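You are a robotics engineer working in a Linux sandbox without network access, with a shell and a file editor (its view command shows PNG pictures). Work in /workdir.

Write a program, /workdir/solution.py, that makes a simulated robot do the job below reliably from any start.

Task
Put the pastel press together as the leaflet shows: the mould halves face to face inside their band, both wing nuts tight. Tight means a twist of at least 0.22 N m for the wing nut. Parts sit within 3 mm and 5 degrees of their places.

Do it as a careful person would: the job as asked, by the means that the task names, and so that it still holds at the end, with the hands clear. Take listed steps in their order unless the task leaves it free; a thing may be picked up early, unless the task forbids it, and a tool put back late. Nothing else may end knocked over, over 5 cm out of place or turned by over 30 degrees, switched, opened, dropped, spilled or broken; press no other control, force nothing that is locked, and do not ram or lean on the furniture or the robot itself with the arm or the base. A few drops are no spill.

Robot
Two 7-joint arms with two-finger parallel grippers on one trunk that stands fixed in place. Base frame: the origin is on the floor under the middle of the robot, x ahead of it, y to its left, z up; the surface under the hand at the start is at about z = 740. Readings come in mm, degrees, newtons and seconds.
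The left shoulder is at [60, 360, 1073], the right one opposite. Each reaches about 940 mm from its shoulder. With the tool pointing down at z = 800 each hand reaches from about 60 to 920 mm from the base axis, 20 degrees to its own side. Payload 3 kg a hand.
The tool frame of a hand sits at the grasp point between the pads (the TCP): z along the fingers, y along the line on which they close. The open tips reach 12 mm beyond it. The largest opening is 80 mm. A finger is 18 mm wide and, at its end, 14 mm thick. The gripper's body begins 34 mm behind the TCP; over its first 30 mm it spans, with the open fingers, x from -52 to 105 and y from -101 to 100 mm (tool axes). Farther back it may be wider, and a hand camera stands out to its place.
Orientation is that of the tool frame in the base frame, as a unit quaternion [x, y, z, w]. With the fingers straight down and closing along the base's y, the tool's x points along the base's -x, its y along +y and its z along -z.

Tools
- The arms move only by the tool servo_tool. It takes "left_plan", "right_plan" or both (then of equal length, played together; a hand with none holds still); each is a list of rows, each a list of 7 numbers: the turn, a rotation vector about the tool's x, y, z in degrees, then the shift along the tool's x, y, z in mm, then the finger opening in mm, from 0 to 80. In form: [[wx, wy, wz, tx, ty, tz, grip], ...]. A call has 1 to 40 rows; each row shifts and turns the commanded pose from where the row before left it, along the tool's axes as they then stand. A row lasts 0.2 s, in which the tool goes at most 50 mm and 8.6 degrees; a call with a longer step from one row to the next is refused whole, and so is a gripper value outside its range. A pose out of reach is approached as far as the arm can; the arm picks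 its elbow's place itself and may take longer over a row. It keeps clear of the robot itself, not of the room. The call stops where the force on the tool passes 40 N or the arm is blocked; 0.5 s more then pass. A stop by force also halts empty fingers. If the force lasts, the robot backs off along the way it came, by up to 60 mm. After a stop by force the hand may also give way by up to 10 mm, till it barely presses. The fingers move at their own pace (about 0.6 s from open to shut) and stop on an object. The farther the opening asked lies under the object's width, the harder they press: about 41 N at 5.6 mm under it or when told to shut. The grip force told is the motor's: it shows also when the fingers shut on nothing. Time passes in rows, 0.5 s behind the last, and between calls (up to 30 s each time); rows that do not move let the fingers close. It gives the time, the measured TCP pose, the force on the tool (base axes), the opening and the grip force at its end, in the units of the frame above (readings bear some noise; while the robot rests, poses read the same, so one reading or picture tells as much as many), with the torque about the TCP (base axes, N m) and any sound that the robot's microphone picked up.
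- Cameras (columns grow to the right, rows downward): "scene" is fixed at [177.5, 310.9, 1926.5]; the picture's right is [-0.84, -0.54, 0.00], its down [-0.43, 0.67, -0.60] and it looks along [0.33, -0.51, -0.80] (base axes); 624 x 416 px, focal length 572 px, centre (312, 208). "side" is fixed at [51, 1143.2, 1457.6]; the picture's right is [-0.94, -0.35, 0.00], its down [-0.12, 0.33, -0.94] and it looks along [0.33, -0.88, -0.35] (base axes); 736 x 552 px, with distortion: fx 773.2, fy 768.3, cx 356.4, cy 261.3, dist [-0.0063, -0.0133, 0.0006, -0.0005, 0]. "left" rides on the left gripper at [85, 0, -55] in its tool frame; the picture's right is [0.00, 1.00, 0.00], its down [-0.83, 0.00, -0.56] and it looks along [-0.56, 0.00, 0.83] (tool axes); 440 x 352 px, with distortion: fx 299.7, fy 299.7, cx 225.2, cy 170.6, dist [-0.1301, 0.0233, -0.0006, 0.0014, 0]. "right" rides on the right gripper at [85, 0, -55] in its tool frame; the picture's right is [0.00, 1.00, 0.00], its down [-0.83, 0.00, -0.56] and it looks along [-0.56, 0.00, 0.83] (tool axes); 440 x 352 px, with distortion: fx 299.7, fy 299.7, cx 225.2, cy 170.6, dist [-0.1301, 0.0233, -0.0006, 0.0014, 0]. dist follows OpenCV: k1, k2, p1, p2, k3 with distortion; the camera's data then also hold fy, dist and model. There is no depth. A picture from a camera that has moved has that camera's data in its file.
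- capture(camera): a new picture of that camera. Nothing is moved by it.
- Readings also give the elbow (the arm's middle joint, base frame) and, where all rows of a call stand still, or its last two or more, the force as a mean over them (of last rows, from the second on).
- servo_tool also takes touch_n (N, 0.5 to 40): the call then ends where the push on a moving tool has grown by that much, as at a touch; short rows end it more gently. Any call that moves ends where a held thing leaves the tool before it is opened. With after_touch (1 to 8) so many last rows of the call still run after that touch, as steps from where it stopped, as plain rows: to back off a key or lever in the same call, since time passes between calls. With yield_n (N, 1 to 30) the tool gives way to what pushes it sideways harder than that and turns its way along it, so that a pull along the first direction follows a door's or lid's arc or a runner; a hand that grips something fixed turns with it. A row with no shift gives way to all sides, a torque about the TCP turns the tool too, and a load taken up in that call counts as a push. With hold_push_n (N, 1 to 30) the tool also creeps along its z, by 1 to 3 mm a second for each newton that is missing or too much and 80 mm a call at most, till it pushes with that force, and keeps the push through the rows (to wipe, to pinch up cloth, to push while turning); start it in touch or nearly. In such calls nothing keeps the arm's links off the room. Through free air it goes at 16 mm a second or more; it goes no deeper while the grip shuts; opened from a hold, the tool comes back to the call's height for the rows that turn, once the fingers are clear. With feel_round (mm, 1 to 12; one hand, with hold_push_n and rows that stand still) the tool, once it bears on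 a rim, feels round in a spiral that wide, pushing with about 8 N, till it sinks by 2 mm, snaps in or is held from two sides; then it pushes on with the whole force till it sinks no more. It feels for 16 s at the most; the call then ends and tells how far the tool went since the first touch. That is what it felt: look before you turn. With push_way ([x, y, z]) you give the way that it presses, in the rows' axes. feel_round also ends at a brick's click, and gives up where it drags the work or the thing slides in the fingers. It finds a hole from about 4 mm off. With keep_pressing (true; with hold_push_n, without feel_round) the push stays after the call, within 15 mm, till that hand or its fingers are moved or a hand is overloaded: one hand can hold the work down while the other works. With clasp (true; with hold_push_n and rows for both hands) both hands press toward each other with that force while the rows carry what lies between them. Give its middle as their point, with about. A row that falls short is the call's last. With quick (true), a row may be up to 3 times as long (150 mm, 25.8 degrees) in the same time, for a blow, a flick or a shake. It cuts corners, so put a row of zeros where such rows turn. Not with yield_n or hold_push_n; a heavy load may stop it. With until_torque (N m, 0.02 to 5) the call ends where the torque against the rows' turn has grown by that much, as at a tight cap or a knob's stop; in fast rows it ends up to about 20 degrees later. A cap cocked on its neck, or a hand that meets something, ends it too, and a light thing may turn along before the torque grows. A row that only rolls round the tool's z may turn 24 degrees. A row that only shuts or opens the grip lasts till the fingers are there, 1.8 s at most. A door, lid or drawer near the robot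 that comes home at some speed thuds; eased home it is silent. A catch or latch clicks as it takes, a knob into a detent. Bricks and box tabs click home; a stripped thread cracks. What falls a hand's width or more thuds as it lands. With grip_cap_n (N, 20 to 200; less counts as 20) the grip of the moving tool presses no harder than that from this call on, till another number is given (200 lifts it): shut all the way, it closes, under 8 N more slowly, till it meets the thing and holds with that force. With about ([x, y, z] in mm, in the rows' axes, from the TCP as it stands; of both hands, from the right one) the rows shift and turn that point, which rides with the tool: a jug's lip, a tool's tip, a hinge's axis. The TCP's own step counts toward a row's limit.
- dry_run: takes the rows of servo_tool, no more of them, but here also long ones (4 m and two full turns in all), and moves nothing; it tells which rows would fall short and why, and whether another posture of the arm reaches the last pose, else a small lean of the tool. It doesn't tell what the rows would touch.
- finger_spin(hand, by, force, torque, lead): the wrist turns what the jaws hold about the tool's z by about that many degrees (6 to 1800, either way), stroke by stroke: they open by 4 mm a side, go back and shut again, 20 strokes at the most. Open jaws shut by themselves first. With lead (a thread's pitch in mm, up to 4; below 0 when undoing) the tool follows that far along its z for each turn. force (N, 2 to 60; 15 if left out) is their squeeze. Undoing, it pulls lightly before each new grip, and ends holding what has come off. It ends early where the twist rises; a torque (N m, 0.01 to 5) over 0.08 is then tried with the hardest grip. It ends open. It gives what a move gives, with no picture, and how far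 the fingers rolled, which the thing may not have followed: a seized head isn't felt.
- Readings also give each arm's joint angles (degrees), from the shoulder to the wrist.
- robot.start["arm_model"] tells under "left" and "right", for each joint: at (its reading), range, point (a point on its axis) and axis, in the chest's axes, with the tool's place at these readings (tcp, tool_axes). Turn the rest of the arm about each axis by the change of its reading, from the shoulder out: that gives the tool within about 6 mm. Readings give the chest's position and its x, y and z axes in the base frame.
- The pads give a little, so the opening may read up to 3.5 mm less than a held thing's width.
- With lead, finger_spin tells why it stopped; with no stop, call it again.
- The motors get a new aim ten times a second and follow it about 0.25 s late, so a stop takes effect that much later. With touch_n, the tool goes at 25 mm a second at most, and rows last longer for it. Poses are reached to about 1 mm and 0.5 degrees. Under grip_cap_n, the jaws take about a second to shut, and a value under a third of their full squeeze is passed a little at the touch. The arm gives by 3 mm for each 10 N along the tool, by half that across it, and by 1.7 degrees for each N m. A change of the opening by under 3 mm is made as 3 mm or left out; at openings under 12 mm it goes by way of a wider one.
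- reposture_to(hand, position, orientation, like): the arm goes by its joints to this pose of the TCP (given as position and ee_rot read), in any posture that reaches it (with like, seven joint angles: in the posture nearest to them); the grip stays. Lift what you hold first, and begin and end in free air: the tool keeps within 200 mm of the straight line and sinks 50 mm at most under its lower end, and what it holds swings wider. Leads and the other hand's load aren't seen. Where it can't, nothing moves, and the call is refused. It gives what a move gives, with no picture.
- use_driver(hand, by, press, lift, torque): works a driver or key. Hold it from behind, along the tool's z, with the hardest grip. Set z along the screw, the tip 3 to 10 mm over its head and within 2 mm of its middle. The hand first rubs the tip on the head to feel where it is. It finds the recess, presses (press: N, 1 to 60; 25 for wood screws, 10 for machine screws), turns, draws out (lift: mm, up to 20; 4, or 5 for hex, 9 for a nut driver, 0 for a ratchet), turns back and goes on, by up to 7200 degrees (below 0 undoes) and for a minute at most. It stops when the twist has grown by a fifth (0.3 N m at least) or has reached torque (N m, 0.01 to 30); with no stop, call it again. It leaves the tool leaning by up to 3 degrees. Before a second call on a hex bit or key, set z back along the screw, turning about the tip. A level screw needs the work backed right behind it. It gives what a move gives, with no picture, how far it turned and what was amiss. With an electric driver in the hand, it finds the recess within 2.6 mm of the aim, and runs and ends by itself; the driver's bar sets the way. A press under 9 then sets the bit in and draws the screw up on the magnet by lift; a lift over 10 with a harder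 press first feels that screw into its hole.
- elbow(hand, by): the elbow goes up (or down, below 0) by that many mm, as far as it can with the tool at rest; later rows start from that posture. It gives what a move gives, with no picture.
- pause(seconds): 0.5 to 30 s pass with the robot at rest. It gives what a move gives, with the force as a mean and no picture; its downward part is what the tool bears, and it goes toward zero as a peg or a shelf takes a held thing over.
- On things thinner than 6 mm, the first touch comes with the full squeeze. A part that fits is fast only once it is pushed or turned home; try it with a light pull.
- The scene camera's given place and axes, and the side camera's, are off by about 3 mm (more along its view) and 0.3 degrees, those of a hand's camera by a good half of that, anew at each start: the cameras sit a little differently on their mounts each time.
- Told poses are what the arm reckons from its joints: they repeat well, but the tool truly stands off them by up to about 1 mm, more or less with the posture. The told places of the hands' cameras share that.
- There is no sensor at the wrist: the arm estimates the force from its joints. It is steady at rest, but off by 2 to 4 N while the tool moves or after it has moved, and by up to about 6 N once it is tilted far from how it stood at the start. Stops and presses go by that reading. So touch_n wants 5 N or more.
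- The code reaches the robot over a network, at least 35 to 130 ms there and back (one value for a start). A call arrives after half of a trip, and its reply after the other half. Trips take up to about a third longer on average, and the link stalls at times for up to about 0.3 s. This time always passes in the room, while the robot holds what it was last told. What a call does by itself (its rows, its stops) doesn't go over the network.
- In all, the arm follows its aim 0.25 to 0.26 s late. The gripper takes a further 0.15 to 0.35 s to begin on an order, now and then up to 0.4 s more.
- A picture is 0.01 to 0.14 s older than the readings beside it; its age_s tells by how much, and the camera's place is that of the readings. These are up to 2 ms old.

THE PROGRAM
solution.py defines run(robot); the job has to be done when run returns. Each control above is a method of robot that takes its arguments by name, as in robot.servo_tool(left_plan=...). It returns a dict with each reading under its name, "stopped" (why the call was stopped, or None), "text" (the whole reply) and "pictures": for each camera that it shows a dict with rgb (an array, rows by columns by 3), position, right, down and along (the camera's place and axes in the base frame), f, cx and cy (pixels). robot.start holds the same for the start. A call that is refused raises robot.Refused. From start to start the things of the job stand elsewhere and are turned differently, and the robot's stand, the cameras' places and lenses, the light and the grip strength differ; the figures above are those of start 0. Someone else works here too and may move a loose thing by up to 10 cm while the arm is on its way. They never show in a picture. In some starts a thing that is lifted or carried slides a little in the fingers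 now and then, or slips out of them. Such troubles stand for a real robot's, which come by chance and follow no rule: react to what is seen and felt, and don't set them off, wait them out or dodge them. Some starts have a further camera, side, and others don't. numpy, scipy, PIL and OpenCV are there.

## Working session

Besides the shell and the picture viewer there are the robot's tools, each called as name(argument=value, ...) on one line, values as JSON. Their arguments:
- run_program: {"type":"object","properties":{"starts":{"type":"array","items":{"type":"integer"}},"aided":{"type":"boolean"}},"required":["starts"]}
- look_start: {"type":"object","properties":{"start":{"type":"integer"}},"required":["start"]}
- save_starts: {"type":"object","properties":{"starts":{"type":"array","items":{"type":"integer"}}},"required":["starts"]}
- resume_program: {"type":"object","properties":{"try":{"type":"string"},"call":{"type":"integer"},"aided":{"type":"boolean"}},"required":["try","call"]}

Start 0 reads:
clock: 0.0
left_position: [513.9, -37.2, 1000.6]
left_ee_rot: [-0.001, 1.0, 0.0, 0.0]
left_ft_force: [0.0, 0.0, 0.0]
left_ft_torque: [0.0, 0.0, 0.0]
left_finger_gap: 80.1
left_grasp_force: 0.0
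left_joint angles: [37.1, 13.5, 4.3, 111.7, -1.2, 54.8, 42.1]
left_elbow: [179.0, 262.0, 1360.7]
right_position: [483.6, -500.3, 1096.3]
right_ee_rot: [-0.001, 1.0, 0.0, 0.0]
right_ft_force: [0.0, 0.0, 0.0]
right_ft_torque: [0.0, 0.0, 0.0]
right_finger_gap: 80.1
right_grasp_force: 0.0
right_joint angles: [-18.0, -18.6, -0.3, 134.9, -0.1, 63.8, -18.3]
right_elbow: [38.0, -352.9, 1399.1]
chest position: [-0.1, -0.0, 1073.0]
chest axes: [[1.0, 0.0004, 0.0], [-0.0004, 1.0, 0.0], [0.0, 0.0, 1.0]]
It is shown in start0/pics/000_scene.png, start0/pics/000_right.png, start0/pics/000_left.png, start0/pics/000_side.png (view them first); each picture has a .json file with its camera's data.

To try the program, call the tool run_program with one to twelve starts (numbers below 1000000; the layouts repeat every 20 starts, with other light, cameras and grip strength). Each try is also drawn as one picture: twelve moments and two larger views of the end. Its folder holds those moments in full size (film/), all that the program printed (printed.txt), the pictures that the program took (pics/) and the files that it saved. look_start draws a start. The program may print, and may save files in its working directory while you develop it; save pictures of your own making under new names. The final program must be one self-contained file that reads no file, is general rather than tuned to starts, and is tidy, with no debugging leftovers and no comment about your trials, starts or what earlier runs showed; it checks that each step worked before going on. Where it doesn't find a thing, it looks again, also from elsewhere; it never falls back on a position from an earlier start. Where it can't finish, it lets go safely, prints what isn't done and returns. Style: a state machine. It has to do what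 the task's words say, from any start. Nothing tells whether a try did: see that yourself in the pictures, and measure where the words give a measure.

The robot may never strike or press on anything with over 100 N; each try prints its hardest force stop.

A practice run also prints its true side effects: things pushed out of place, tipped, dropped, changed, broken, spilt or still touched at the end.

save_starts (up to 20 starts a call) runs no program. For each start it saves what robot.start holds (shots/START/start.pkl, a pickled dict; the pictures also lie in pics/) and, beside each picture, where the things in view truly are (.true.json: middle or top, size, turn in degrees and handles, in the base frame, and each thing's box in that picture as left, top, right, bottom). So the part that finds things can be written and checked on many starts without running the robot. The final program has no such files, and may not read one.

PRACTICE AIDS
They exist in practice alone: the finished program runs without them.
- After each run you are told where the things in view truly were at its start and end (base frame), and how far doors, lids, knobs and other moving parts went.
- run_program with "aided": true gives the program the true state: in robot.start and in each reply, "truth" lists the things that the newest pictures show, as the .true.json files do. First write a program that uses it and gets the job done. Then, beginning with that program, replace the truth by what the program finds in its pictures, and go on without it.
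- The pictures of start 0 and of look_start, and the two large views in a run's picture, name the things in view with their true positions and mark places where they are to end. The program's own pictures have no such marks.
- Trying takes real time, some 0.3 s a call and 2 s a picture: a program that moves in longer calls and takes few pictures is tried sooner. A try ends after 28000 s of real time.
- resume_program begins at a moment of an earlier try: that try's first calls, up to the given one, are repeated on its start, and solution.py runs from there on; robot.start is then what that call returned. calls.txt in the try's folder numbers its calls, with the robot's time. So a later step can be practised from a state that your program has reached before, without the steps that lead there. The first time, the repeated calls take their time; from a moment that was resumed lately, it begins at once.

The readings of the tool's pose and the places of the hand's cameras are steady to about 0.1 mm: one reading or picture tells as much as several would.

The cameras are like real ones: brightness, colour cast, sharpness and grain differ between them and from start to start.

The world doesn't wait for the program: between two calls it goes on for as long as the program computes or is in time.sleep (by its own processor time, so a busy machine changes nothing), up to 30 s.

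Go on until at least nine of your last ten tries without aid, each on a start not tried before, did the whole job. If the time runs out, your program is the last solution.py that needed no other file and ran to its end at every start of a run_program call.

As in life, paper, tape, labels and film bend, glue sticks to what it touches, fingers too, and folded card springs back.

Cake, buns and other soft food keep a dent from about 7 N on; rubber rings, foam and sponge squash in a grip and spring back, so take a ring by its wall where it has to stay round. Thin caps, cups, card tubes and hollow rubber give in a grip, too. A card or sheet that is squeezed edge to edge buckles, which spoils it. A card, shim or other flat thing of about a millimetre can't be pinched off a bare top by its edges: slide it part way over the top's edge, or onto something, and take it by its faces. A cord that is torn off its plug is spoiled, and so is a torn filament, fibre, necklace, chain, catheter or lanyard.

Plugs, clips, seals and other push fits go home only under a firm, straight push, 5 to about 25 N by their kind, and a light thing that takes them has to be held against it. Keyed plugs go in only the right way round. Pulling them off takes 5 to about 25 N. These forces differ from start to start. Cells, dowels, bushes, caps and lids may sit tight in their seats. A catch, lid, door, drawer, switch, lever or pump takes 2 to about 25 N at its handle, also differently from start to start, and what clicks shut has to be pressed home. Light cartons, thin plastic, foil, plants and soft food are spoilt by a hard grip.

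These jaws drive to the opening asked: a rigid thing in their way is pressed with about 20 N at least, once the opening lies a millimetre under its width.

```bash
cd /workdir; ls -laR . | head -60; cat start0/pics/*.json
```

```text
.:
total 16
drwxr-xr-x  4 agent agent 4096 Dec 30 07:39 .
drwxr-xr-x 22 root  root  4096 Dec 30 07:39 ..
drwxr-xr-x  2 agent agent 4096 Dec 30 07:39 pics
drwxr-xr-x  3 agent agent 4096 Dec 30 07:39 start0

./pics:
total 8
drwxr-xr-x 2 agent agent 4096 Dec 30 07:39 .
drwxr-xr-x 4 agent agent 4096 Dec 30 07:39 ..

./start0:
total 12
drwxr-xr-x 3 agent agent 4096 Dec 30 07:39 .
drwxr-xr-x 4 agent agent 4096 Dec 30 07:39 ..
drwxr-xr-x 2 agent agent 4096 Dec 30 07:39 pics

./start0/pics:
total 1228
drwxr-xr-x 2 agent agent   4096 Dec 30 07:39 .
drwxr-xr-x 3 agent agent   4096 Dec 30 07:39 ..
-rw-r--r-- 1 agent agent    272 Jan  1  1970 000_left.json
-rw-r--r-- 1 agent agent 174780 Jan  1  1970 000_left.png
-rw-r--r-- 1 agent agent    272 Jan  1  1970 000_right.json
-rw-r--r-- 1 agent agent 190745 Jan  1  1970 000_right.png
-rw-r--r-- 1 agent agent    197 Jan  1  1970 000_scene.json
-rw-r--r-- 1 agent agent 402942 Jan  1  1970 000_scene.png
-rw-r--r-- 1 agent agent    277 Jan  1  1970 000_side.json
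-rw-r--r-- 1 agent agent 455215 Jan  1  1970 000_side.png
{"position": [428.8, -37.4, 1056.4], "right": [-0.0024, 1.0, 0.0009], "down": [0.8264, 0.0015, 0.5631], "along": [0.5631, 0.0021, -0.8264], "f": 299.7, "cx": 225.2, "cy": 170.6, "fy": 299.7, "dist": [-0.1301, 0.0233, -0.0006, 0.0014, 0], "model": "radial", "age_s": 0.027}{"position": [399.3, -499.9, 1150.3], "right": [-0.0031, 1.0, 0.0009], "down": [0.8266, 0.002, 0.5627], "along": [0.5627, 0.0024, -0.8266], "f": 299.7, "cx": 225.2, "cy": 170.6, "fy": 299.7, "dist": [-0.1301, 0.0233, -0.0006, 0.0014, 0], "model": "radial", "age_s": 0.017}{"position": [177.5, 310.9, 1926.5], "right": [-0.8402, -0.5423, 0.0], "down": [-0.4323, 0.6698, -0.6037], "along": [0.3273, -0.5072, -0.7972], "f": 571.5, "cx": 312.0, "cy": 208.0, "age_s": 0.019}{"position": [51.0, 1143.2, 1457.6], "right": [-0.9355, -0.3534, 0.0], "down": [-0.1245, 0.3295, -0.9359], "along": [0.3308, -0.8755, -0.3522], "f": 773.2, "cx": 356.4, "cy": 261.3, "fy": 768.3, "dist": [-0.0063, -0.0133, 0.0006, -0.0005, 0], "model": "radial", "age_s": 0.039}
```

View /workdir/start0/pics/000_scene.png

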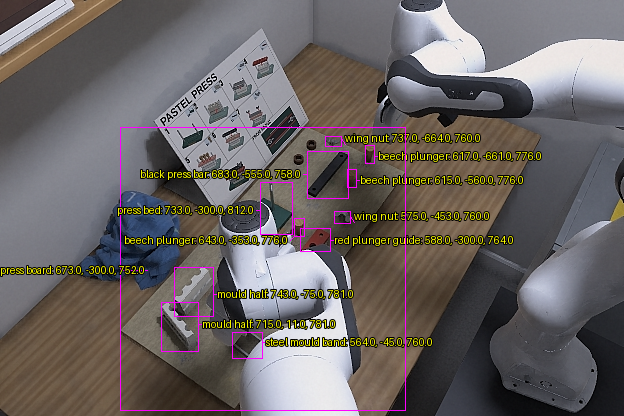

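View /workdir/start0/pics/000_right.png

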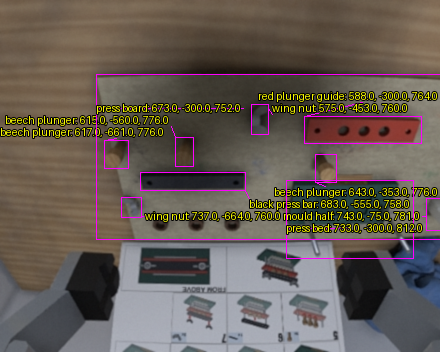

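View /workdir/start0/pics/000_left.png

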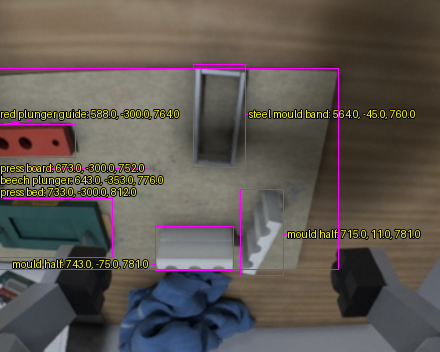

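View /workdir/start0/pics/000_side.png

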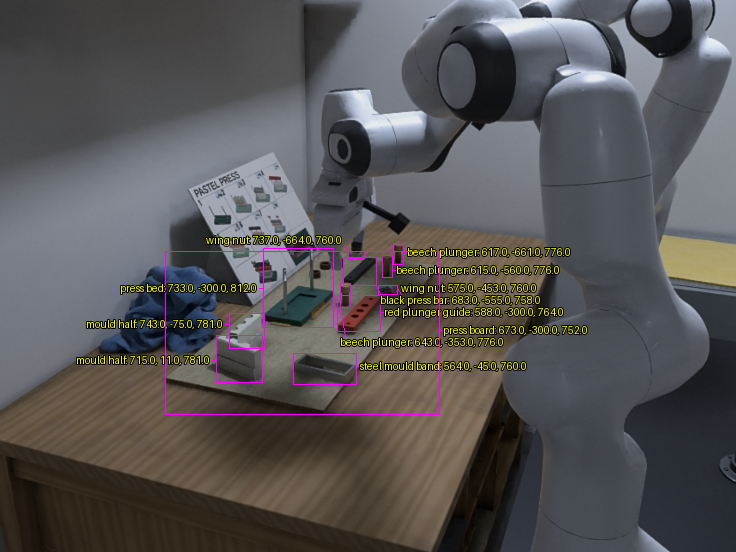

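save_starts(starts=[0,1,2,3,4,5,6,7,8,9,10,11,12,13,14,15,16,17,18,19])

```text
shots/0: start.pkl, pics/000_scene.true.json, pics/000_right.true.json, pics/000_left.true.json, pics/000_side.true.json
shots/1: start.pkl, pics/000_scene.true.json, pics/000_right.true.json, pics/000_left.true.json, pics/000_side.true.json
shots/2: start.pkl, pics/000_scene.true.json, pics/000_right.true.json, pics/000_left.true.json, pics/000_side.true.json
shots/3: start.pkl, pics/000_scene.true.json, pics/000_right.true.json, pics/000_left.true.json, pics/000_side.true.json
shots/4: start.pkl, pics/000_scene.true.json, pics/000_right.true.json, pics/000_left.true.json, pics/000_side.true.json
shots/5: start.pkl, pics/000_scene.true.json, pics/000_right.true.json, pics/000_left.true.json, pics/000_side.true.json
shots/6: start.pkl, pics/000_scene.true.json, pics/000_right.true.json, pics/000_left.true.json, pics/000_side.true.json
shots/7: start.pkl, pics/000_scene.true.json, pics/000_right.true.json, pics/000_left.true.json, pics/000_side.true.json
shots/8: start.pkl, pics/000_scene.true.json, pics/000_right.true.json, pics/000_left.true.json, pics/000_side.true.json
shots/9: start.pkl, pics/000_scene.true.json, pics/000_right.true.json, pics/000_left.true.json, pics/000_side.true.json
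shots/10: start.pkl, pics/000_scene.true.json, pics/000_right.true.json, pics/000_left.true.json, pics/000_side.true.json
shots/11: start.pkl, pics/000_scene.true.json, pics/000_right.true.json, pics/000_left.true.json, pics/000_side.true.json
shots/12: start.pkl, pics/000_scene.true.json, pics/000_right.true.json, pics/000_left.true.json, pics/000_side.true.json
shots/13: start.pkl, pics/000_scene.true.json, pics/000_right.true.json, pics/000_left.true.json, pics/000_side.true.json
shots/14: start.pkl, pics/000_scene.true.json, pics/000_right.true.json, pics/000_left.true.json, pics/000_side.true.json
shots/15: start.pkl, pics/000_scene.true.json, pics/000_right.true.json, pics/000_left.true.json, pics/000_side.true.json
shots/16: start.pkl, pics/000_scene.true.json, pics/000_right.true.json, pics/000_left.true.json, pics/000_side.true.json
shots/17: start.pkl, pics/000_scene.true.json, pics/000_right.true.json, pics/000_left.true.json, pics/000_side.true.json
shots/18: start.pkl, pics/000_scene.true.json, pics/000_right.true.json, pics/000_left.true.json, pics/000_side.true.json
shots/19: start.pkl, pics/000_scene.true.json, pics/000_right.true.json, pics/000_left.true.json, pics/000_side.true.json
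```

```bash
cd /workdir; ls -R shots | head -40; nproc; free -g; python3 -c "import cv2,scipy,numpy,sys;print(cv2.__version__,scipy.__version__,numpy.__version__,sys.version)"; pip list 2>/dev/null
```

```text
shots:
0
1
10
11
12
13
14
15
16
17
18
19
2
3
4
5
6
7
8
9

shots/0:
pics
start.pkl

shots/0/pics:
000_left.json
000_left.png
000_left.true.json
000_right.json
000_right.png
000_right.true.json
000_scene.json
000_scene.png
000_scene.true.json
000_side.json
000_side.png
000_side.true.json

2
               total        used        free      shared  buff/cache   available
Mem:               3           0           3           0           0           3
Swap:              0           0           0
4.12.0 1.16.1 2.3.5 3.13.15 (main, Aug  5 2026, 12:25:43) [GCC 15.3.0]
```

```bash
cd /workdir; cat shots/0/pics/000_scene.true.json; echo; python3 -c "
import pickle
d=pickle.load(open('shots/0/start.pkl','rb'))
for k,v in d.items():
    if k=='pictures':
        for c,p in v.items(): print(c,{kk:(vv if kk!='rgb' else vv.shape) for kk,vv in p.items()})
    else: print(k,repr(v))
"
```

```text
{"time_s": 0.0, "things": [{"name": "mould half", "centre": [743.0, -75.0, 781.0], "size": [98.0, 22.0, 60.0], "yaw": 90.0, "tilt": 0, "foot_top_z": [751.0, 811.0], "box": [174, 267, 213, 316]}, {"name": "mould half", "centre": [715.0, 11.0, 781.0], "size": [98.0, 22.0, 60.0], "yaw": -16.0, "tilt": 0, "foot_top_z": [751.0, 811.0], "box": [161, 302, 198, 351]}, {"name": "steel mould band", "centre": [564.0, -45.0, 760.0], "size": [109.0, 47.0, 18.0], "yaw": 175.0, "tilt": 0, "foot_top_z": [751.0, 769.0], "box": [232, 332, 262, 358]}, {"name": "red plunger guide", "centre": [588.0, -300.0, 764.0], "size": [168.0, 36.0, 10.0], "yaw": -90.0, "tilt": 0, "foot_top_z": [759.0, 769.0], "box":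 [300, 228, 330, 251]}, {"name": "beech plunger", "centre": [643.0, -353.0, 776.0], "size": [24.0, 24.0, 51.0], "yaw": -161.0, "tilt": 0, "foot_top_z": [751.0, 802.0], "box": [294, 218, 304, 236]}, {"name": "beech plunger", "centre": [617.0, -661.0, 776.0], "size": [24.0, 24.0, 51.0], "yaw": 65.0, "tilt": 0, "foot_top_z": [751.0, 802.0], "box": [365, 145, 374, 163]}, {"name": "beech plunger", "centre": [615.0, -560.0, 776.0], "size": [24.0, 24.0, 51.0], "yaw": 37.0, "tilt": 0, "foot_top_z": [751.0, 802.0], "box": [347, 169, 356, 187]}, {"name": "black press bar", "centre": [683.0, -555.0, 758.0], "size": [168.0, 26.0, 14.0], "yaw": -90.0, "tilt": 0, "foot_top_z": [751.0, 765.0], "box": [307, 151, 348, 198]}, {"name": "wing nut", "centre": [575.0, -453.0, 760.0], "size": [44.0, 18.0, 23.0], "yaw": -179.0, "tilt": 90, "foot_top_z": [751.0, 769.0], "box": [334, 211, 350, 223]}, {"name": "wing nut", "centre": [737.0, -664.0, 760.0], "size": [44.0, 18.0, 23.0], "yaw": 19.0, "tilt": 90, "foot_top_z": [751.0, 769.0], "box": [325, 136, 341, 146]}, {"name": "press board", "centre": [673.0, -300.0, 752.0], "size": [760.0, 320.0, 25.0], "yaw": -90.0, "tilt": 0, "foot_top_z": [740.0, 765.0], "box": [120, 127, 405, 410]}, {"name": "press bed", "centre": [733.0, -300.0, 812.0], "size": [180.0, 90.0, 122.0], "yaw": -90.0, "tilt": 0, "foot_top_z": [751.0, 873.0], "box": [260, 182, 292, 234]}]}
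stopped None
text 'clock: 0.0\nleft_position: [513.9, -37.2, 1000.6]\nleft_ee_rot: [-0.001, 1.0, 0.0, 0.0]\nleft_ft_force: [0.0, 0.0, 0.0]\nleft_ft_torque: [0.0, 0.0, 0.0]\nleft_finger_gap: 80.1\nleft_grasp_force: 0.0\nleft_joint angles: [37.1, 13.5, 4.3, 111.7, -1.2, 54.8, 42.1]\nleft_elbow: [179.0, 262.0, 1360.7]\nright_position: [483.6, -500.3, 1096.3]\nright_ee_rot: [-0.001, 1.0, 0.0, 0.0]\nright_ft_force: [0.0, 0.0, 0.0]\nright_ft_torque: [0.0, 0.0, 0.0]\nright_finger_gap: 80.1\nright_grasp_force: 0.0\nright_joint angles: [-18.0, -18.6, -0.3, 134.9, -0.1, 63.8, -18.3]\nright_elbow: [38.0, -352.9, 1399.1]\nchest position: [-0.1, -0.0, 1073.0]\nchest axes: [[1.0, 0.0004, 0.0], [-0.0004, 1.0, 0.0], [0.0, 0.0, 1.0]]'
clock 0.0
left_position [513.9, -37.2, 1000.6]
left_ee_rot [-0.001, 1.0, 0.0, 0.0]
left_ft_force [0.0, 0.0, 0.0]
left_ft_torque [0.0, 0.0, 0.0]
left_finger_gap 80.1
left_grasp_force 0.0
left_joint angles [37.1, 13.5, 4.3, 111.7, -1.2, 54.8, 42.1]
left_elbow [179.0, 262.0, 1360.7]
right_position [483.6, -500.3, 1096.3]
right_ee_rot [-0.001, 1.0, 0.0, 0.0]
right_ft_force [0.0, 0.0, 0.0]
right_ft_torque [0.0, 0.0, 0.0]
right_finger_gap 80.1
right_grasp_force 0.0
right_joint angles [-18.0, -18.6, -0.3, 134.9, -0.1, 63.8, -18.3]
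right_elbow [38.0, -352.9, 1399.1]
chest position [-0.1, -0.0, 1073.0]
chest axes [[1.0, 0.0004, 0.0], [-0.0004, 1.0, 0.0], [0.0, 0.0, 1.0]]
scene {'position': array([ 177.5,  310.9, 1926.5]), 'right': array([-0.8402, -0.5423,  0.    ]), 'down': array([-0.4323,  0.6698, -0.6037]), 'along': array([ 0.3273, -0.5072, -0.7972]), 'f': 571.5, 'cx': 312.0, 'cy': 208.0, 'age_s': 0.019, 'rgb': (416, 624, 3)}
right {'position': array([ 399.3, -499.9, 1150.3]), 'right': array([-3.1e-03,  1.0e+00,  9.0e-04]), 'down': array([0.8266, 0.002 , 0.5627]), 'along': array([ 0.5627,  0.0024, -0.8266]), 'f': 299.7, 'cx': 225.2, 'cy': 170.6, 'fy': 299.7, 'dist': array([-0.1301,  0.0233, -0.0006,  0.0014,  0.    ]), 'model': 'radial', 'age_s': 0.017, 'rgb': (352, 440, 3)}
left {'position': array([ 428.8,  -37.4, 1056.4]), 'right': array([-2.4e-03,  1.0e+00,  9.0e-04]), 'down': array([0.8264, 0.0015, 0.5631]), 'along': array([ 0.5631,  0.0021, -0.8264]), 'f': 299.7, 'cx': 225.2, 'cy': 170.6, 'fy': 299.7, 'dist': array([-0.1301,  0.0233, -0.0006,  0.0014,  0.    ]), 'model': 'radial', 'age_s': 0.027, 'rgb': (352, 440, 3)}
side {'position': array([  51. , 1143.2, 1457.6]), 'right': array([-0.9355, -0.3534,  0.    ]), 'down': array([-0.1245,  0.3295, -0.9359]), 'along': array([ 0.3308, -0.8755, -0.3522]), 'f': 773.2, 'cx': 356.4, 'cy': 261.3, 'fy': 768.3, 'dist': array([-0.0063, -0.0133,  0.0006, -0.0005,  0.    ]), 'model': 'radial', 'age_s': 0.039, 'rgb': (552, 736, 3)}
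arm_model {'left': {'at': [37.14, 13.47, 4.29, 111.71, -1.22, 54.84, 42.06], 'range': [[-164.0, 164.0], [-99.0, 99.0], [-164.0, 164.0], [6.0, 174.0], [-164.0, 164.0], [-33.0, 179.0], [-209.0, 119.0]], 'point': [[60.0, 360.0, 0.0], [60.0, 360.0, 0.0], [118.7, 315.6, 307.3], [178.7, 262.3, 288.2], [448.4, 21.7, 134.6], [448.4, 21.7, 134.6], [513.9, -37.3, 27.6]], 'axis': [[0.0, 0.0, -1.0], [0.6038, 0.7971, 0.0], [-0.1856, 0.1406, -0.9725], [0.6601, 0.7509, -0.0174], [-0.6075, 0.5474, 0.5755], [0.6694, 0.7429, 0.0], [-0.0003, 0.0002, 1.0]], 'slides': [False, False, False, False, False, False, False], 'tcp': [513.9, -37.3, -72.4], 'tool_axes': [[-1.0, -0.0006, -0.0003], [-0.0006, 1.0, -0.0002], [0.0003, -0.0002, -1.0]]}, 'right': {'at': [-17.99, -18.63, -0.32, 134.85, -0.12, 63.76, -18.31], 'range': [[-164.0, 164.0], [-99.0, 99.0], [-164.0, 164.0], [6.0, 174.0], [-164.0, 164.0], [-33.0, 179.0], [-209.0, 119.0]], 'point': [[60.0, -360.0, 0.0], [60.0, -360.0, 0.0], [-36.0, -328.8, 299.4], [38.2, -353.4, 325.8], [399.9, -472.8, 230.1], [399.9, -472.8, 230.1], [483.5, -500.4, 123.1]], 'axis': [[0.0, 0.0, 1.0], [0.3089, 0.9511, 0.0], [-0.3038, 0.0987, 0.9476], [0.3139, 0.9494, 0.0018], [0.852, -0.2809, -0.4419], [0.313, 0.9497, -0.0001], [0.0001, -0.0002, -1.0]], 'slides': [False, False, False, False, False, False, False], 'tcp': [483.5, -500.4, 23.1], 'tool_axes': [[-1.0, -0.0012, -0.0001], [-0.0012, 1.0, -0.0002], [0.0001, -0.0002, -1.0]]}}
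```

```bash
cd /workdir; mkdir -p dev tmp; cat > dev/mont.py <<'E'
import sys,cv2,numpy as np
def mont(files,out,cols,scale=1.0):
    ims=[cv2.imread(f) if isinstance(f,str) else f for f in files]
    ims=[cv2.resize(i,None,fx=scale,fy=scale,interpolation=cv2.INTER_CUBIC if scale>1 else cv2.INTER_AREA) for i in ims]
    h=max(i.shape[0] for i in ims);w=max(i.shape[1] for i in ims)
    rows=(len(ims)+cols-1)//cols
    o=np.zeros((rows*h,cols*w,3),np.uint8)
    for k,i in enumerate(ims):
        o[k//cols*h:k//cols*h+i.shape[0],k%cols*w:k%cols*w+i.shape[1]]=i
    cv2.imwrite(out,o)
if __name__=='__main__':
    mont(sys.argv[4:],sys.argv[1],int(sys.argv[2]),float(sys.argv[3]))
E
python3 dev/mont.py tmp/m1.png 3 1 shots/{0,1,2,3,4,5,6,7,8}/pics/000_scene.png
```

```text
(no output)
```

View /workdir/tmp/m1.png

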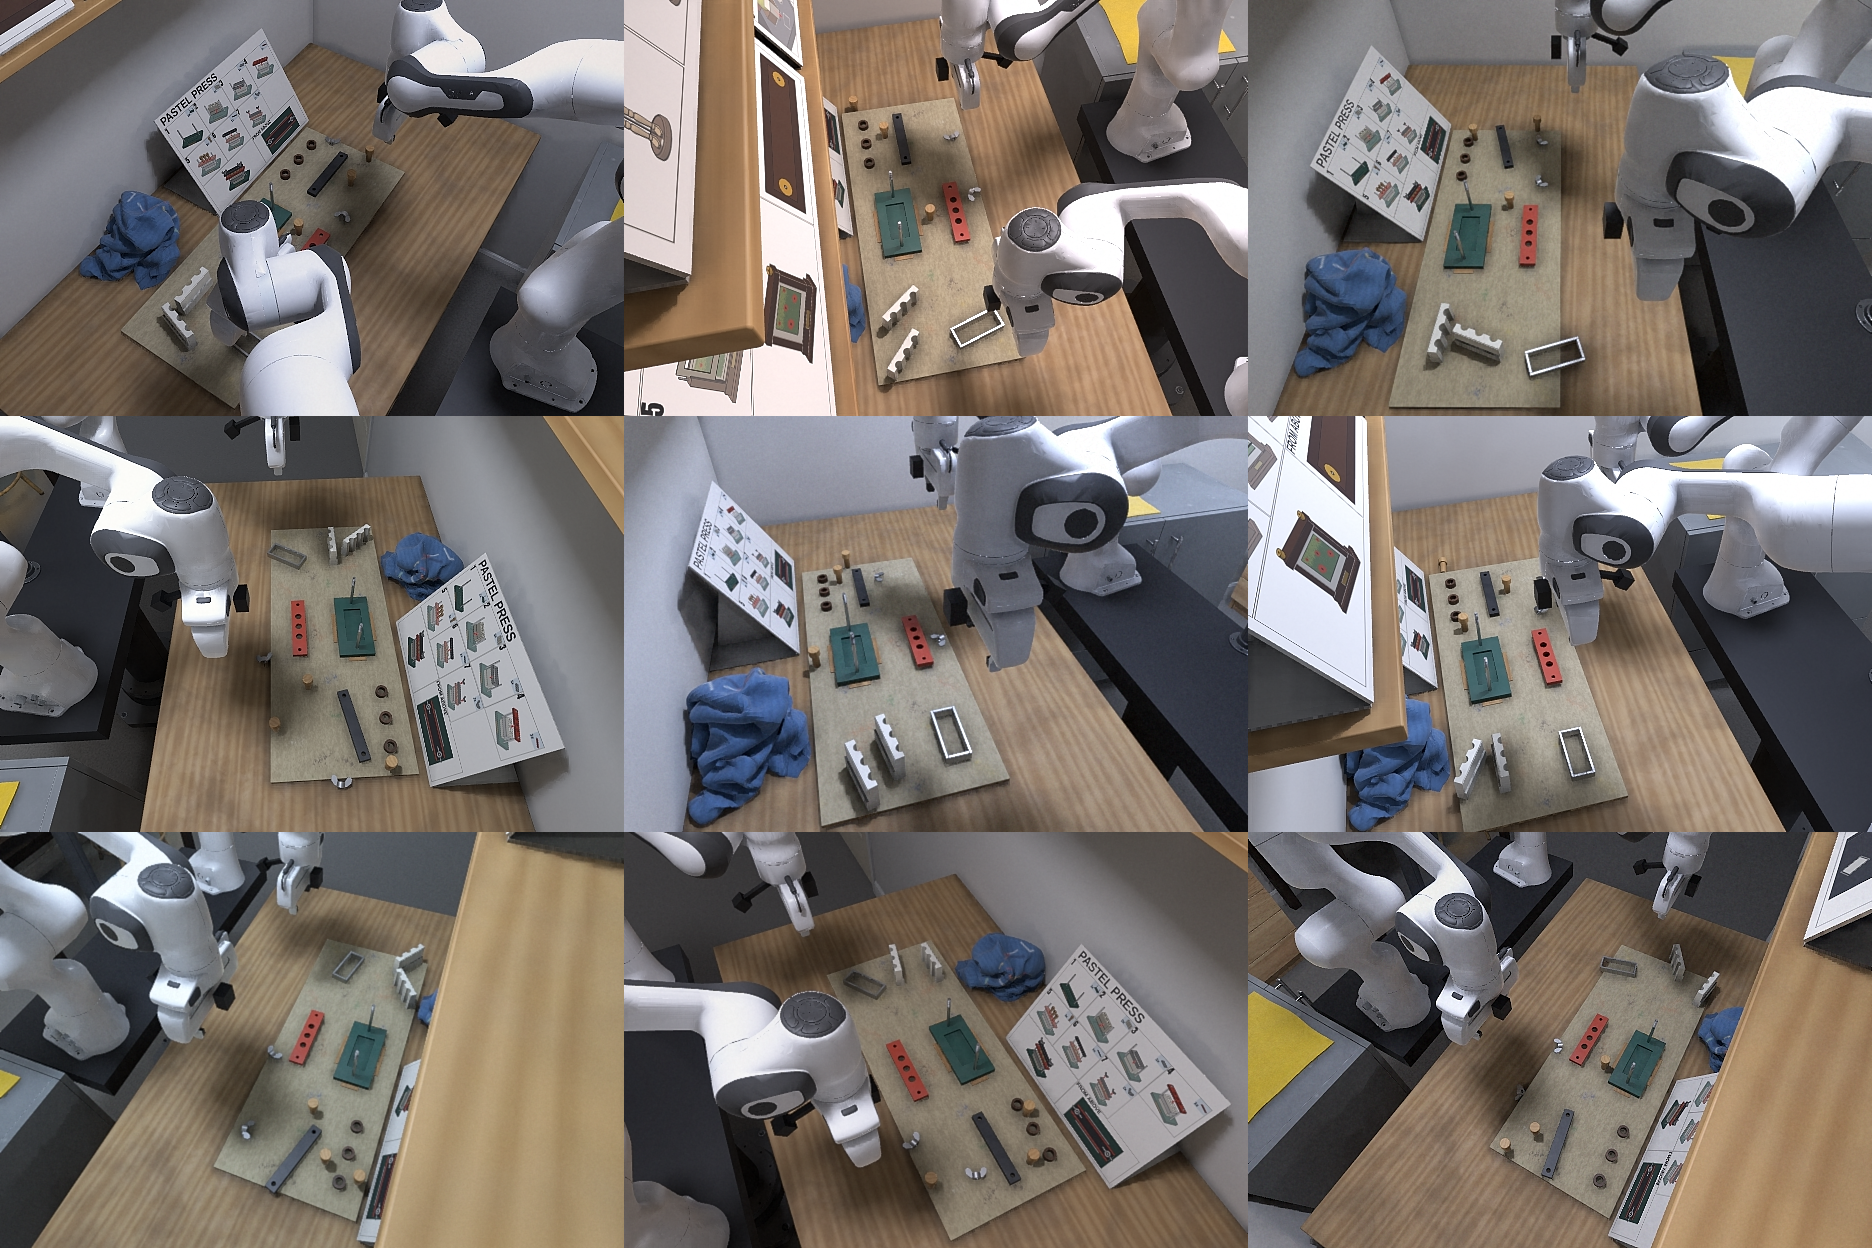

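```bash
cd /workdir; python3 -c "
import json,glob,pickle
for s in range(20):
    th={}
    for f in glob.glob(f'shots/{s}/pics/*.true.json'):
        for t in json.load(open(f))['things']:
            th[(t['name'],tuple(t['centre']))]=t
    d=pickle.load(open(f'shots/{s}/start.pkl','rb'))
    print('==',s,'L',d['left_position'],'R',d['right_position'],d['chest position'],list(d['pictures']),d['pictures']['left']['rgb'].shape,d['pictures']['left']['f'])
    print('  ',' | '.join(f\"{k[0].split()[-1]} {int(k[1][0])},{int(k[1][1])},{int(k[1][2])} y{t['yaw']:.0f}\"+(f' t{t[\"tilt\"]}' if t['tilt'] else '') for k,t in sorted(th.items())))
"
```

```text
== 0 L [513.9, -37.2, 1000.6] R [483.6, -500.3, 1096.3] [-0.1, -0.0, 1073.0] ['scene', 'right', 'left', 'side'] (352, 440, 3) 299.7
   plunger 615,-560,776 y37 | plunger 617,-661,776 y65 | plunger 643,-353,776 y-161 | bar 683,-555,758 y-90 | half 715,11,781 y-16 | half 743,-75,781 y90 | bed 733,-300,812 y-90 | board 673,-300,752 y-90 | guide 588,-300,764 y-90 | band 564,-45,760 y175 | nut 575,-453,760 y-179 t90 | nut 737,-664,760 y19 t90
== 1 L [570.4, 162.3, 1012.6] R [555.3, -344.1, 1039.5] [0.0, -0.2, 1073.0] ['scene', 'right', 'left', 'side'] (352, 440, 3) 299.7
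   plunger 652,-198,776 y125 | plunger 725,-474,776 y147 | plunger 794,-591,765 y-169 | bar 683,-455,758 y-90 | half 761,30,781 y-142 | half 771,133,781 y-131 | bed 733,-200,812 y-90 | board 673,-200,752 y-90 | leaflet 941,-400,873 y-90 | guide 588,-200,764 y-90 | band 603,100,760 y17 | nut 533,-245,760 y-132 t90 | nut 549,-436,760 y12 t90
== 2 L [407.1, 50.7, 1098.5] R [484.1, -440.9, 1040.9] [0.0, -0.0, 1073.0] ['scene', 'right', 'left', 'side'] (352, 440, 3) 299.7
   plunger 582,-579,776 y122 | plunger 640,-290,776 y29 | plunger 761,-538,776 y-22 | bar 674,-505,758 y104 | half 673,70,781 y-20 | half 751,50,781 y-95 | bed 733,-200,812 y-90 | board 673,-200,752 y-90 | guide 588,-200,764 y-90 | band 524,90,760 y-164 | nut 567,-369,760 y-54 t90 | nut 571,-525,760 y-49 t90
== 3 L [608.8, 8.3, 1091.0] R [503.9, -401.9, 1035.7] [0.0, 0.1, 1073.0] ['scene', 'right', 'left', 'side'] (352, 440, 3) 299.7
   plunger 576,-515,776 y-171 | plunger 654,-416,776 y-105 | plunger 818,-612,776 y-23 | bar 752,-516,758 y-78 | half 749,20,781 y-90 | half 820,41,781 y39 | bed 783,-250,812 y-90 | board 723,-250,752 y-90 | guide 638,-250,764 y-90 | band 612,7,760 y148 | nut 547,-327,749 y-179 t90 | nut 714,-636,751 y169 t76
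== 4 L [565.1, 126.9, 1037.0] R [506.4, -331.7, 1049.1] [-0.1, 0.1, 1073.0] ['scene', 'right', 'left', 'side'] (352, 440, 3) 299.7
   plunger 704,-572,776 y27 | plunger 734,-498,776 y146 | plunger 815,-185,776 y178 | bar 683,-455,758 y-90 | half 705,83,781 y-80 | half 760,125,781 y-75 | bed 733,-200,812 y-90 | board 673,-200,752 y-90 | guide 588,-200,764 y-90 | band 588,70,760 y-90 | nut 537,-190,760 y111 t90 | nut 626,-487,760 y-108 t90
== 5 L [594.9, -33.2, 1099.2] R [408.7, -378.0, 1072.7] [0.1, -0.1, 1073.0] ['scene', 'right', 'left', 'side'] (352, 440, 3) 299.7
   plunger 635,-506,776 y-129 | plunger 762,-392,776 y-32 | plunger 791,-656,751 y67 t83 | bar 683,-505,758 y-90 | half 743,16,781 y-90 | half 801,16,781 y59 | bed 733,-250,812 y-90 | board 673,-250,752 y-90 | guide 588,-250,764 y-90 | band 588,20,760 y-90 | nut 535,-524,760 y105 t90 | nut 567,-409,760 y-46 t90
== 6 L [483.1, 41.2, 992.9] R [462.3, -375.0, 1020.7] [0.0, 0.1, 1072.9] ['scene', 'right', 'left', 'side'] (352, 440, 3) 299.7
   plunger 672,-387,776 y68 | plunger 736,-487,776 y-13 | plunger 814,-504,776 y-65 | bar 672,-504,758 y-107 | half 776,142,781 y-124 | half 790,32,781 y-54 | bed 733,-200,812 y-90 | board 673,-200,752 y-90 | guide 588,-200,764 y-90 | band 615,76,760 y77 | nut 525,-274,760 y156 t90 | nut 550,-481,760 y95 t90
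== 7 L [477.7, 84.2, 1049.1] R [422.0, -381.5, 1010.3] [-0.1, 0.0, 1073.0] ['scene', 'right', 'left', 'side'] (352, 440, 3) 299.7
   plunger 525,-467,776 y23 | plunger 734,-514,776 y51 | plunger 785,-417,776 y81 | bar 683,-455,758 y-90 | half 694,104,781 y-103 | half 784,70,781 y-90 | bed 733,-200,812 y-90 | board 673,-200,752 y-90 | guide 588,-200,764 y-90 | band 594,94,760 y-56 | nut 528,-368,760 y-157 t90 | nut 618,-487,760 y158 t90
== 8 L [635.6, 112.7, 1018.6] R [431.0, -389.0, 1002.8] [-0.0, -0.0, 1073.0] ['scene', 'right', 'left', 'side'] (352, 440, 3) 299.7Traceback (most recent call last):
  File "<string>", line 10, in <module>
    print('  ',' | '.join(f"{k[0].split()[-1]} {int(k[1][0])},{int(k[1][1])},{int(k[1][2])} y{t['yaw']:.0f}"+(f' t{t["tilt"]}' if t['tilt'] else '') for k,t in sorted(th.items())))
               ~~~~~~~~~~^^^^^^^^^^^^^^^^^^^^^^^^^^^^^^^^^^^^^^^^^^^^^^^^^^^^^^^^^^^^^^^^^^^^^^^^^^^^^^^^^^^^^^^^^^^^^^^^^^^^^^^^^^^^^^^^^^^^^^^^^^^^^^^^^^^^^^^^^^^^^^^^^^^^^^^^^^
  File "<string>", line 10, in <genexpr>
    print('  ',' | '.join(f"{k[0].split()[-1]} {int(k[1][0])},{int(k[1][1])},{int(k[1][2])} y{t['yaw']:.0f}"+(f' t{t["tilt"]}' if t['tilt'] else '') for k,t in sorted(th.items())))
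                                                                                              ~^^^^^^^
KeyError: 'yaw'
```

look_start(start=3)

```text
clock: 0.0
left_position: [608.8, 8.3, 1091.0]
left_ee_rot: [0.0, 1.0, 0.0, 0.0]
left_ft_force: [0.0, 0.0, 0.0]
left_ft_torque: [0.0, 0.0, 0.0]
left_finger_gap: 80.0
left_grasp_force: 0.0
left_joint angles: [28.0, 17.8, 5.5, 91.8, -1.8, 70.5, 33.7]
left_elbow: [211.0, 271.0, 1349.0]
right_position: [503.9, -401.9, 1035.7]
right_ee_rot: [0.001, 1.0, 0.001, -0.001]
right_ft_force: [0.0, 0.0, 0.0]
right_ft_torque: [0.0, 0.0, 0.0]
right_finger_gap: 80.0
right_grasp_force: 0.1
right_joint angles: [-6.3, -15.0, 0.8, 140.7, 0.3, 54.4, -5.6]
right_elbow: [58.1, -359.0, 1399.8]
chest position: [0.0, 0.1, 1073.0]
chest axes: [[1.0, 0.0004, 0.0], [-0.0004, 1.0, 0.0], [0.0, 0.0, 1.0]]
pictures: runs/002_start3/pics/000_scene.png, runs/002_start3/pics/000_right.png, runs/002_start3/pics/000_left.png, runs/002_start3/pics/000_side.png
```

```bash
cd /workdir; python3 -c "
import json,glob,pickle
for s in range(8,20):
    th={}
    for f in glob.glob(f'shots/{s}/pics/*.true.json'):
        for t in json.load(open(f))['things']:
            th[(t['name'],tuple(t['centre']))]=t
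    d=pickle.load(open(f'shots/{s}/start.pkl','rb'))
    print('==',s,'L',d['left_position'],'R',d['right_position'],list(d['pictures']),d['pictures']['left']['rgb'].shape,d['pictures']['left']['f'])
    print('  ',' | '.join(f\"{k[0].split()[-1]} {int(k[1][0])},{int(k[1][1])},{int(k[1][2])} y{t.get('yaw')}\"+(f' t{t[\"tilt\"]}' if t.get('tilt') else '') for k,t in sorted(th.items())))
    for t in th.values():
        if 'yaw' not in t: print(t)
"; cat shots/3/pics/000_scene.true.json
```

```text
== 8 L [635.6, 112.7, 1018.6] R [431.0, -389.0, 1002.8] ['scene', 'right', 'left', 'side'] (352, 440, 3) 299.7
   plunger 554,-562,776 y148.0 | plunger 594,-496,776 y74.0 | plunger 660,-254,776 y176.0 | bar 654,-490,758 y-80.0 | t-shirt 953,-22,784 yNone | half 703,166,781 y-60.0 | half 814,108,781 y-100.0 | bed 733,-200,812 y-90.0 | board 673,-200,752 y-90.0 | guide 588,-200,764 y-90.0 | band 546,79,760 y-166.0 | nut 500,-424,749 y-66.0 t133 | nut 522,-260,760 y-58.0 t90
{'name': 'blue painting t-shirt', 'centre': [953.0, -22.0, 784.0], 'corners': [[869.0, 78.0, 742.0], [890.0, -98.0, 801.0], [1043.0, -93.0, 743.0], [1018.0, 125.0, 747.0]], 'top_z': 884.0, 'own_corners': [[1047.0, -14.0, 744.0], [943.0, -40.0, 742.0], [1034.0, 107.0, 752.0], [1022.0, -82.0, 741.0]], 'lies_open': 0.12, 'neck': [843.0, 10.0, 745.0], 'box': [82, 207, 231, 345]}
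== 9 L [676.0, 30.7, 1023.5] R [499.5, -472.8, 1093.3] ['scene', 'right', 'left', 'side'] (352, 440, 3) 299.7
   plunger 643,-643,765 y0.0 | plunger 781,-745,751 y-21.0 t83 | plunger 814,-349,776 y-115.0 | bar 619,-551,758 y-171.0 | t-shirt 953,-72,784 yNone | half 697,96,781 y30.0 | half 790,34,781 y100.0 | bed 733,-250,812 y-90.0 | board 673,-250,752 y-90.0 | guide 588,-250,764 y-90.0 | band 571,29,760 y-18.0 | nut 537,-385,760 y104.0 t90 | nut 544,-463,760 y-74.0 t90
{'name': 'blue painting t-shirt', 'centre': [953.0, -72.0, 784.0], 'corners': [[869.0, 28.0, 742.0], [890.0, -148.0, 801.0], [1043.0, -143.0, 743.0], [1018.0, 75.0, 747.0]], 'top_z': 884.0, 'own_corners': [[1047.0, -64.0, 744.0], [943.0, -90.0, 742.0], [1034.0, 57.0, 752.0], [1022.0, -132.0, 741.0]], 'lies_open': 0.12, 'neck': [843.0, -40.0, 745.0], 'box': [83, 183, 249, 328]}
== 10 L [479.0, 77.9, 1029.4] R [508.8, -396.5, 1068.0] ['scene', 'right', 'left', 'side'] (352, 440, 3) 299.7
   plunger 581,-438,776 y-153.0 | plunger 663,-404,776 y53.0 | plunger 791,-483,776 y-101.0 | bar 709,-511,758 y-87.0 | half 657,75,781 y-95.0 | half 744,118,781 y-152.0 | bed 733,-200,812 y-90.0 | board 673,-200,752 y-90.0 | guide 588,-200,764 y-90.0 | band 585,57,760 y85.0 | nut 499,-242,749 y-48.0 t89 | nut 639,-471,760 y-17.0 t90
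== 11 L [658.7, 111.2, 993.8] R [409.9, -335.1, 1055.2] ['scene', 'right', 'left', 'side'] (352, 440, 3) 299.7
   plunger 618,-495,776 y174.0 | plunger 637,-279,776 y106.0 | plunger 861,-193,751 y46.0 t83 | bar 703,-518,758 y67.0 | t-shirt 953,-23,784 yNone | half 656,62,781 y-113.0 | half 798,120,781 y-112.0 | bed 733,-200,812 y-90.0 | board 673,-200,752 y-90.0 | guide 588,-200,764 y-90.0 | band 487,52,757 y139.0 t8 | nut 533,-278,760 y-153.0 t90 | nut 581,-437,760 y-25.0 t90
{'name': 'blue painting t-shirt', 'centre': [953.0, -23.0, 784.0], 'corners': [[869.0, 78.0, 742.0], [890.0, -98.0, 801.0], [1043.0, -94.0, 743.0], [1018.0, 125.0, 747.0]], 'top_z': 884.0, 'own_corners': [[1047.0, -15.0, 744.0], [943.0, -41.0, 742.0], [1034.0, 106.0, 752.0], [1022.0, -82.0, 741.0]], 'lies_open': 0.12, 'neck': [843.0, 9.0, 745.0], 'box': [69, 206, 231, 355]}
== 12 L [622.0, 39.5, 1067.6] R [429.7, -422.2, 1050.7] ['scene', 'right', 'left', 'side'] (352, 440, 3) 299.7
   plunger 570,-571,776 y-109.0 | plunger 770,-342,776 y71.0 | plunger 786,-589,765 y-111.0 | bar 681,-534,758 y-60.0 | t-shirt 953,-22,784 yNone | half 662,93,781 y-90.0 | half 783,166,781 y-23.0 | bed 733,-200,812 y-90.0 | board 673,-200,752 y-90.0 | guide 588,-200,764 y-90.0 | band 511,70,760 y-141.0 t11 | nut 495,-539,751 y88.0 | nut 553,-372,760 y-171.0 t90
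{'name': 'blue painting t-shirt', 'centre': [953.0, -22.0, 784.0], 'corners': [[869.0, 78.0, 742.0], [890.0, -98.0, 801.0], [1043.0, -93.0, 743.0], [1018.0, 125.0, 747.0]], 'top_z': 884.0, 'own_corners': [[1047.0, -14.0, 744.0], [943.0, -40.0, 742.0], [1034.0, 107.0, 752.0], [1022.0, -82.0, 741.0]], 'lies_open': 0.12, 'neck': [843.0, 10.0, 745.0], 'box': [131, 193, 273, 318]}
== 13 L [613.2, 44.8, 1011.5] R [456.8, -418.6, 1033.6] ['scene', 'right', 'left', 'side'] (352, 440, 3) 299.7
   plunger 524,-492,776 y129.0 | plunger 544,-570,776 y12.0 | plunger 760,-53,776 y151.0 | bar 692,-494,758 y101.0 | t-shirt 953,-22,784 yNone | half 727,91,781 y-63.0 | half 771,165,781 y-180.0 | bed 733,-200,812 y-90.0 | board 673,-200,752 y-90.0 | guide 588,-200,764 y-90.0 | band 487,60,757 y-19.0 t7 | nut 499,-350,748 y-130.0 t101 | nut 601,-575,760 y39.0 t90
{'name': 'blue painting t-shirt', 'centre': [953.0, -22.0, 784.0], 'corners': [[869.0, 78.0, 742.0], [890.0, -98.0, 801.0], [1043.0, -93.0, 743.0], [1018.0, 125.0, 747.0]], 'top_z': 884.0, 'own_corners': [[1047.0, -14.0, 744.0], [943.0, -40.0, 742.0], [1034.0, 107.0, 752.0], [1022.0, -82.0, 741.0]], 'lies_open': 0.12, 'neck': [843.0, 10.0, 745.0], 'box': [114, 221, 270, 354]}
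== 14 L [527.0, 5.1, 1050.2] R [434.0, -404.5, 1053.9] ['scene', 'right', 'left', 'side'] (352, 440, 3) 299.7
   plunger 488,-646,751 y96.0 t84 | plunger 604,-419,776 y-157.0 | plunger 756,-617,776 y-108.0 | bar 682,-686,756 y168.0 t18 | half 675,-4,781 y-147.0 | half 792,63,781 y-138.0 | bed 733,-300,812 y-90.0 | board 673,-300,752 y-90.0 | guide 588,-300,764 y-90.0 | band 556,-4,760 y26.0 | nut 523,-463,760 y76.0 t90 | nut 565,-695,749 y-116.0 t89
== 15 L [626.9, 10.1, 1004.3] R [484.2, -376.1, 1052.0] ['scene', 'right', 'left', 'side'] (352, 440, 3) 299.7
   plunger 622,-383,776 y-62.0 | plunger 806,-590,765 y174.0 | plunger 815,-465,776 y-114.0 | bar 673,-501,758 y-75.0 | t-shirt 953,-22,784 yNone | half 769,164,781 y-19.0 | half 792,35,781 y137.0 | bed 733,-200,812 y-90.0 | board 673,-200,752 y-90.0 | guide 588,-200,764 y-90.0 | band 536,84,760 y-134.0 | nut 500,-262,749 y-101.0 t91 | nut 519,-570,760 y-161.0 t90
{'name': 'blue painting t-shirt', 'centre': [953.0, -22.0, 784.0], 'corners': [[869.0, 78.0, 742.0], [890.0, -98.0, 801.0], [1043.0, -93.0, 743.0], [1018.0, 125.0, 747.0]], 'top_z': 884.0, 'own_corners': [[1047.0, -14.0, 744.0], [943.0, -40.0, 742.0], [1034.0, 107.0, 752.0], [1022.0, -82.0, 741.0]], 'lies_open': 0.12, 'neck': [843.0, 10.0, 745.0], 'box': [136, 221, 290, 355]}
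== 16 L [638.5, 17.8, 1039.3] R [469.0, -424.9, 1048.5] ['scene', 'right', 'left', 'side'] (352, 440, 3) 299.7
   plunger 657,-342,776 y-97.0 | plunger 705,-624,776 y36.0 | plunger 791,-627,776 y-5.0 | bar 683,-505,758 y-90.0 | t-shirt 953,-73,784 yNone | half 627,16,781 y33.0 | half 747,88,781 y-97.0 | bed 733,-250,812 y-90.0 | board 673,-250,752 y-90.0 | guide 588,-250,764 y-90.0 | band 493,26,757 y168.0 t8 | nut 501,-318,749 y-17.0 t95 | nut 630,-569,760 y-88.0 t90
{'name': 'blue painting t-shirt', 'centre': [953.0, -73.0, 784.0], 'corners': [[869.0, 28.0, 742.0], [890.0, -148.0, 801.0], [1043.0, -144.0, 743.0], [1018.0, 75.0, 747.0]], 'top_z': 884.0, 'own_corners': [[1047.0, -65.0, 744.0], [943.0, -91.0, 742.0], [1034.0, 56.0, 752.0], [1022.0, -132.0, 741.0]], 'lies_open': 0.12, 'neck': [843.0, -41.0, 745.0], 'box': [110, 197, 258, 329]}
== 17 L [518.1, 22.9, 1055.1] R [443.1, -383.3, 1078.3] ['scene', 'right', 'left', 'side'] (352, 440, 3) 299.7
   plunger 627,-319,776 y49.0 | plunger 675,-529,776 y15.0 | plunger 756,-590,765 y-162.0 | bar 512,-530,758 y-17.0 t7 | half 714,167,781 y20.0 | half 718,56,781 y16.0 | bed 733,-200,812 y-90.0 | board 673,-200,752 y-90.0 | guide 588,-200,764 y-90.0 | band 499,80,758 y-2.0 t9 | nut 524,-361,760 y-19.0 t90 | nut 733,-521,760 y69.0 t90
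== 18 L [409.0, 32.4, 1044.4] R [476.2, -409.7, 1070.9] ['scene', 'right', 'left', 'side'] (352, 440, 3) 299.7
   plunger 599,-527,776 y43.0 | plunger 724,-381,776 y-155.0 | plunger 805,-599,776 y150.0 | bar 730,-545,758 y-111.0 | half 748,70,781 y-111.0 | half 853,-12,781 y97.0 | board 723,-250,752 y-90.0 | guide 638,-250,764 y-90.0 | band 555,23,759 y176.0 t10 | nut 559,-349,750 y62.0 t83 | nut 570,-598,760 y-151.0 t90
== 19 L [481.1, 62.7, 1043.0] R [414.5, -312.6, 1026.6] ['scene', 'right', 'left', 'side'] (352, 440, 3) 299.7
   plunger 590,-559,776 y134.0 | plunger 642,-313,776 y-47.0 | plunger 747,-487,776 y-68.0 | bar 591,-464,758 y32.0 | half 640,66,781 y93.0 | half 784,70,781 y-90.0 | bed 733,-200,812 y-90.0 | board 673,-200,752 y-90.0 | guide 588,-200,764 y-90.0 | band 527,66,760 y-177.0 | nut 541,-366,760 y-30.0 t90 | nut 746,-543,760 y-161.0 t90
{"time_s": 0.0, "things": [{"name": "mould half", "centre": [820.0, 41.0, 781.0], "size": [98.0, 22.0, 60.0], "yaw": 39.0, "tilt": 0, "foot_top_z": [751.0, 811.0], "box": [341, 108, 370, 141]}, {"name": "mould half", "centre": [749.0, 20.0, 781.0], "size": [98.0, 22.0, 60.0], "yaw": -90.0, "tilt": 0, "foot_top_z": [751.0, 811.0], "box": [327, 111, 338, 149]}, {"name": "steel mould band", "centre": [612.0, 7.0, 760.0], "size": [109.0, 47.0, 18.0], "yaw": 148.0, "tilt": 0, "foot_top_z": [751.0, 769.0], "box": [267, 127, 307, 154]}, {"name": "red plunger guide", "centre": [638.0, -250.0, 764.0], "size": [168.0, 36.0, 10.0], "yaw": -90.0, "tilt": 0, "foot_top_z": [759.0, 769.0], "box": [291, 184, 307, 241]}, {"name": "beech plunger", "centre": [654.0, -416.0, 776.0], "size": [24.0, 24.0, 51.0], "yaw": -105.0, "tilt": 0, "foot_top_z": [751.0, 802.0], "box": [303, 258, 313, 274]}, {"name": "beech plunger", "centre": [576.0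, -515.0, 776.0], "size": [24.0, 24.0, 51.0], "yaw": -171.0, "tilt": 0, "foot_top_z": [751.0, 802.0], "box": [269, 301, 280, 316]}, {"name": "beech plunger", "centre": [818.0, -612.0, 776.0], "size": [24.0, 24.0, 51.0], "yaw": -23.0, "tilt": 0, "foot_top_z": [751.0, 802.0], "box": [385, 339, 398, 355]}, {"name": "black press bar", "centre": [752.0, -516.0, 758.0], "size": [168.0, 26.0, 14.0], "yaw": -78.0, "tilt": 0, "foot_top_z": [751.0, 765.0], "box": [337, 273, 371, 347]}, {"name": "wing nut", "centre": [547.0, -327.0, 749.0], "size": [44.0, 18.0, 23.0], "yaw": -179.0, "tilt": 90, "foot_top_z": [733.0, 764.0], "box": [256, 236, 272, 248]}, {"name": "wing nut", "centre": [714.0, -636.0, 751.0], "size": [44.0, 18.0, 23.0], "yaw": 169.0, "tilt": 76, "foot_top_z": [739.0, 764.0], "box": [331, 358, 352, 372]}, {"name": "press board", "centre": [723.0, -250.0, 752.0], "size": [760.0, 320.0, 25.0], "yaw": -90.0, "tilt": 0, "foot_top_z": [740.0, 765.0], "box": [270, 110, 419, 367]}, {"name": "press bed", "centre": [783.0, -250.0, 812.0], "size": [180.0, 90.0, 122.0], "yaw": -90.0, "tilt": 0, "foot_top_z": [751.0, 873.0], "box": [334, 161, 376, 242]}]}
```

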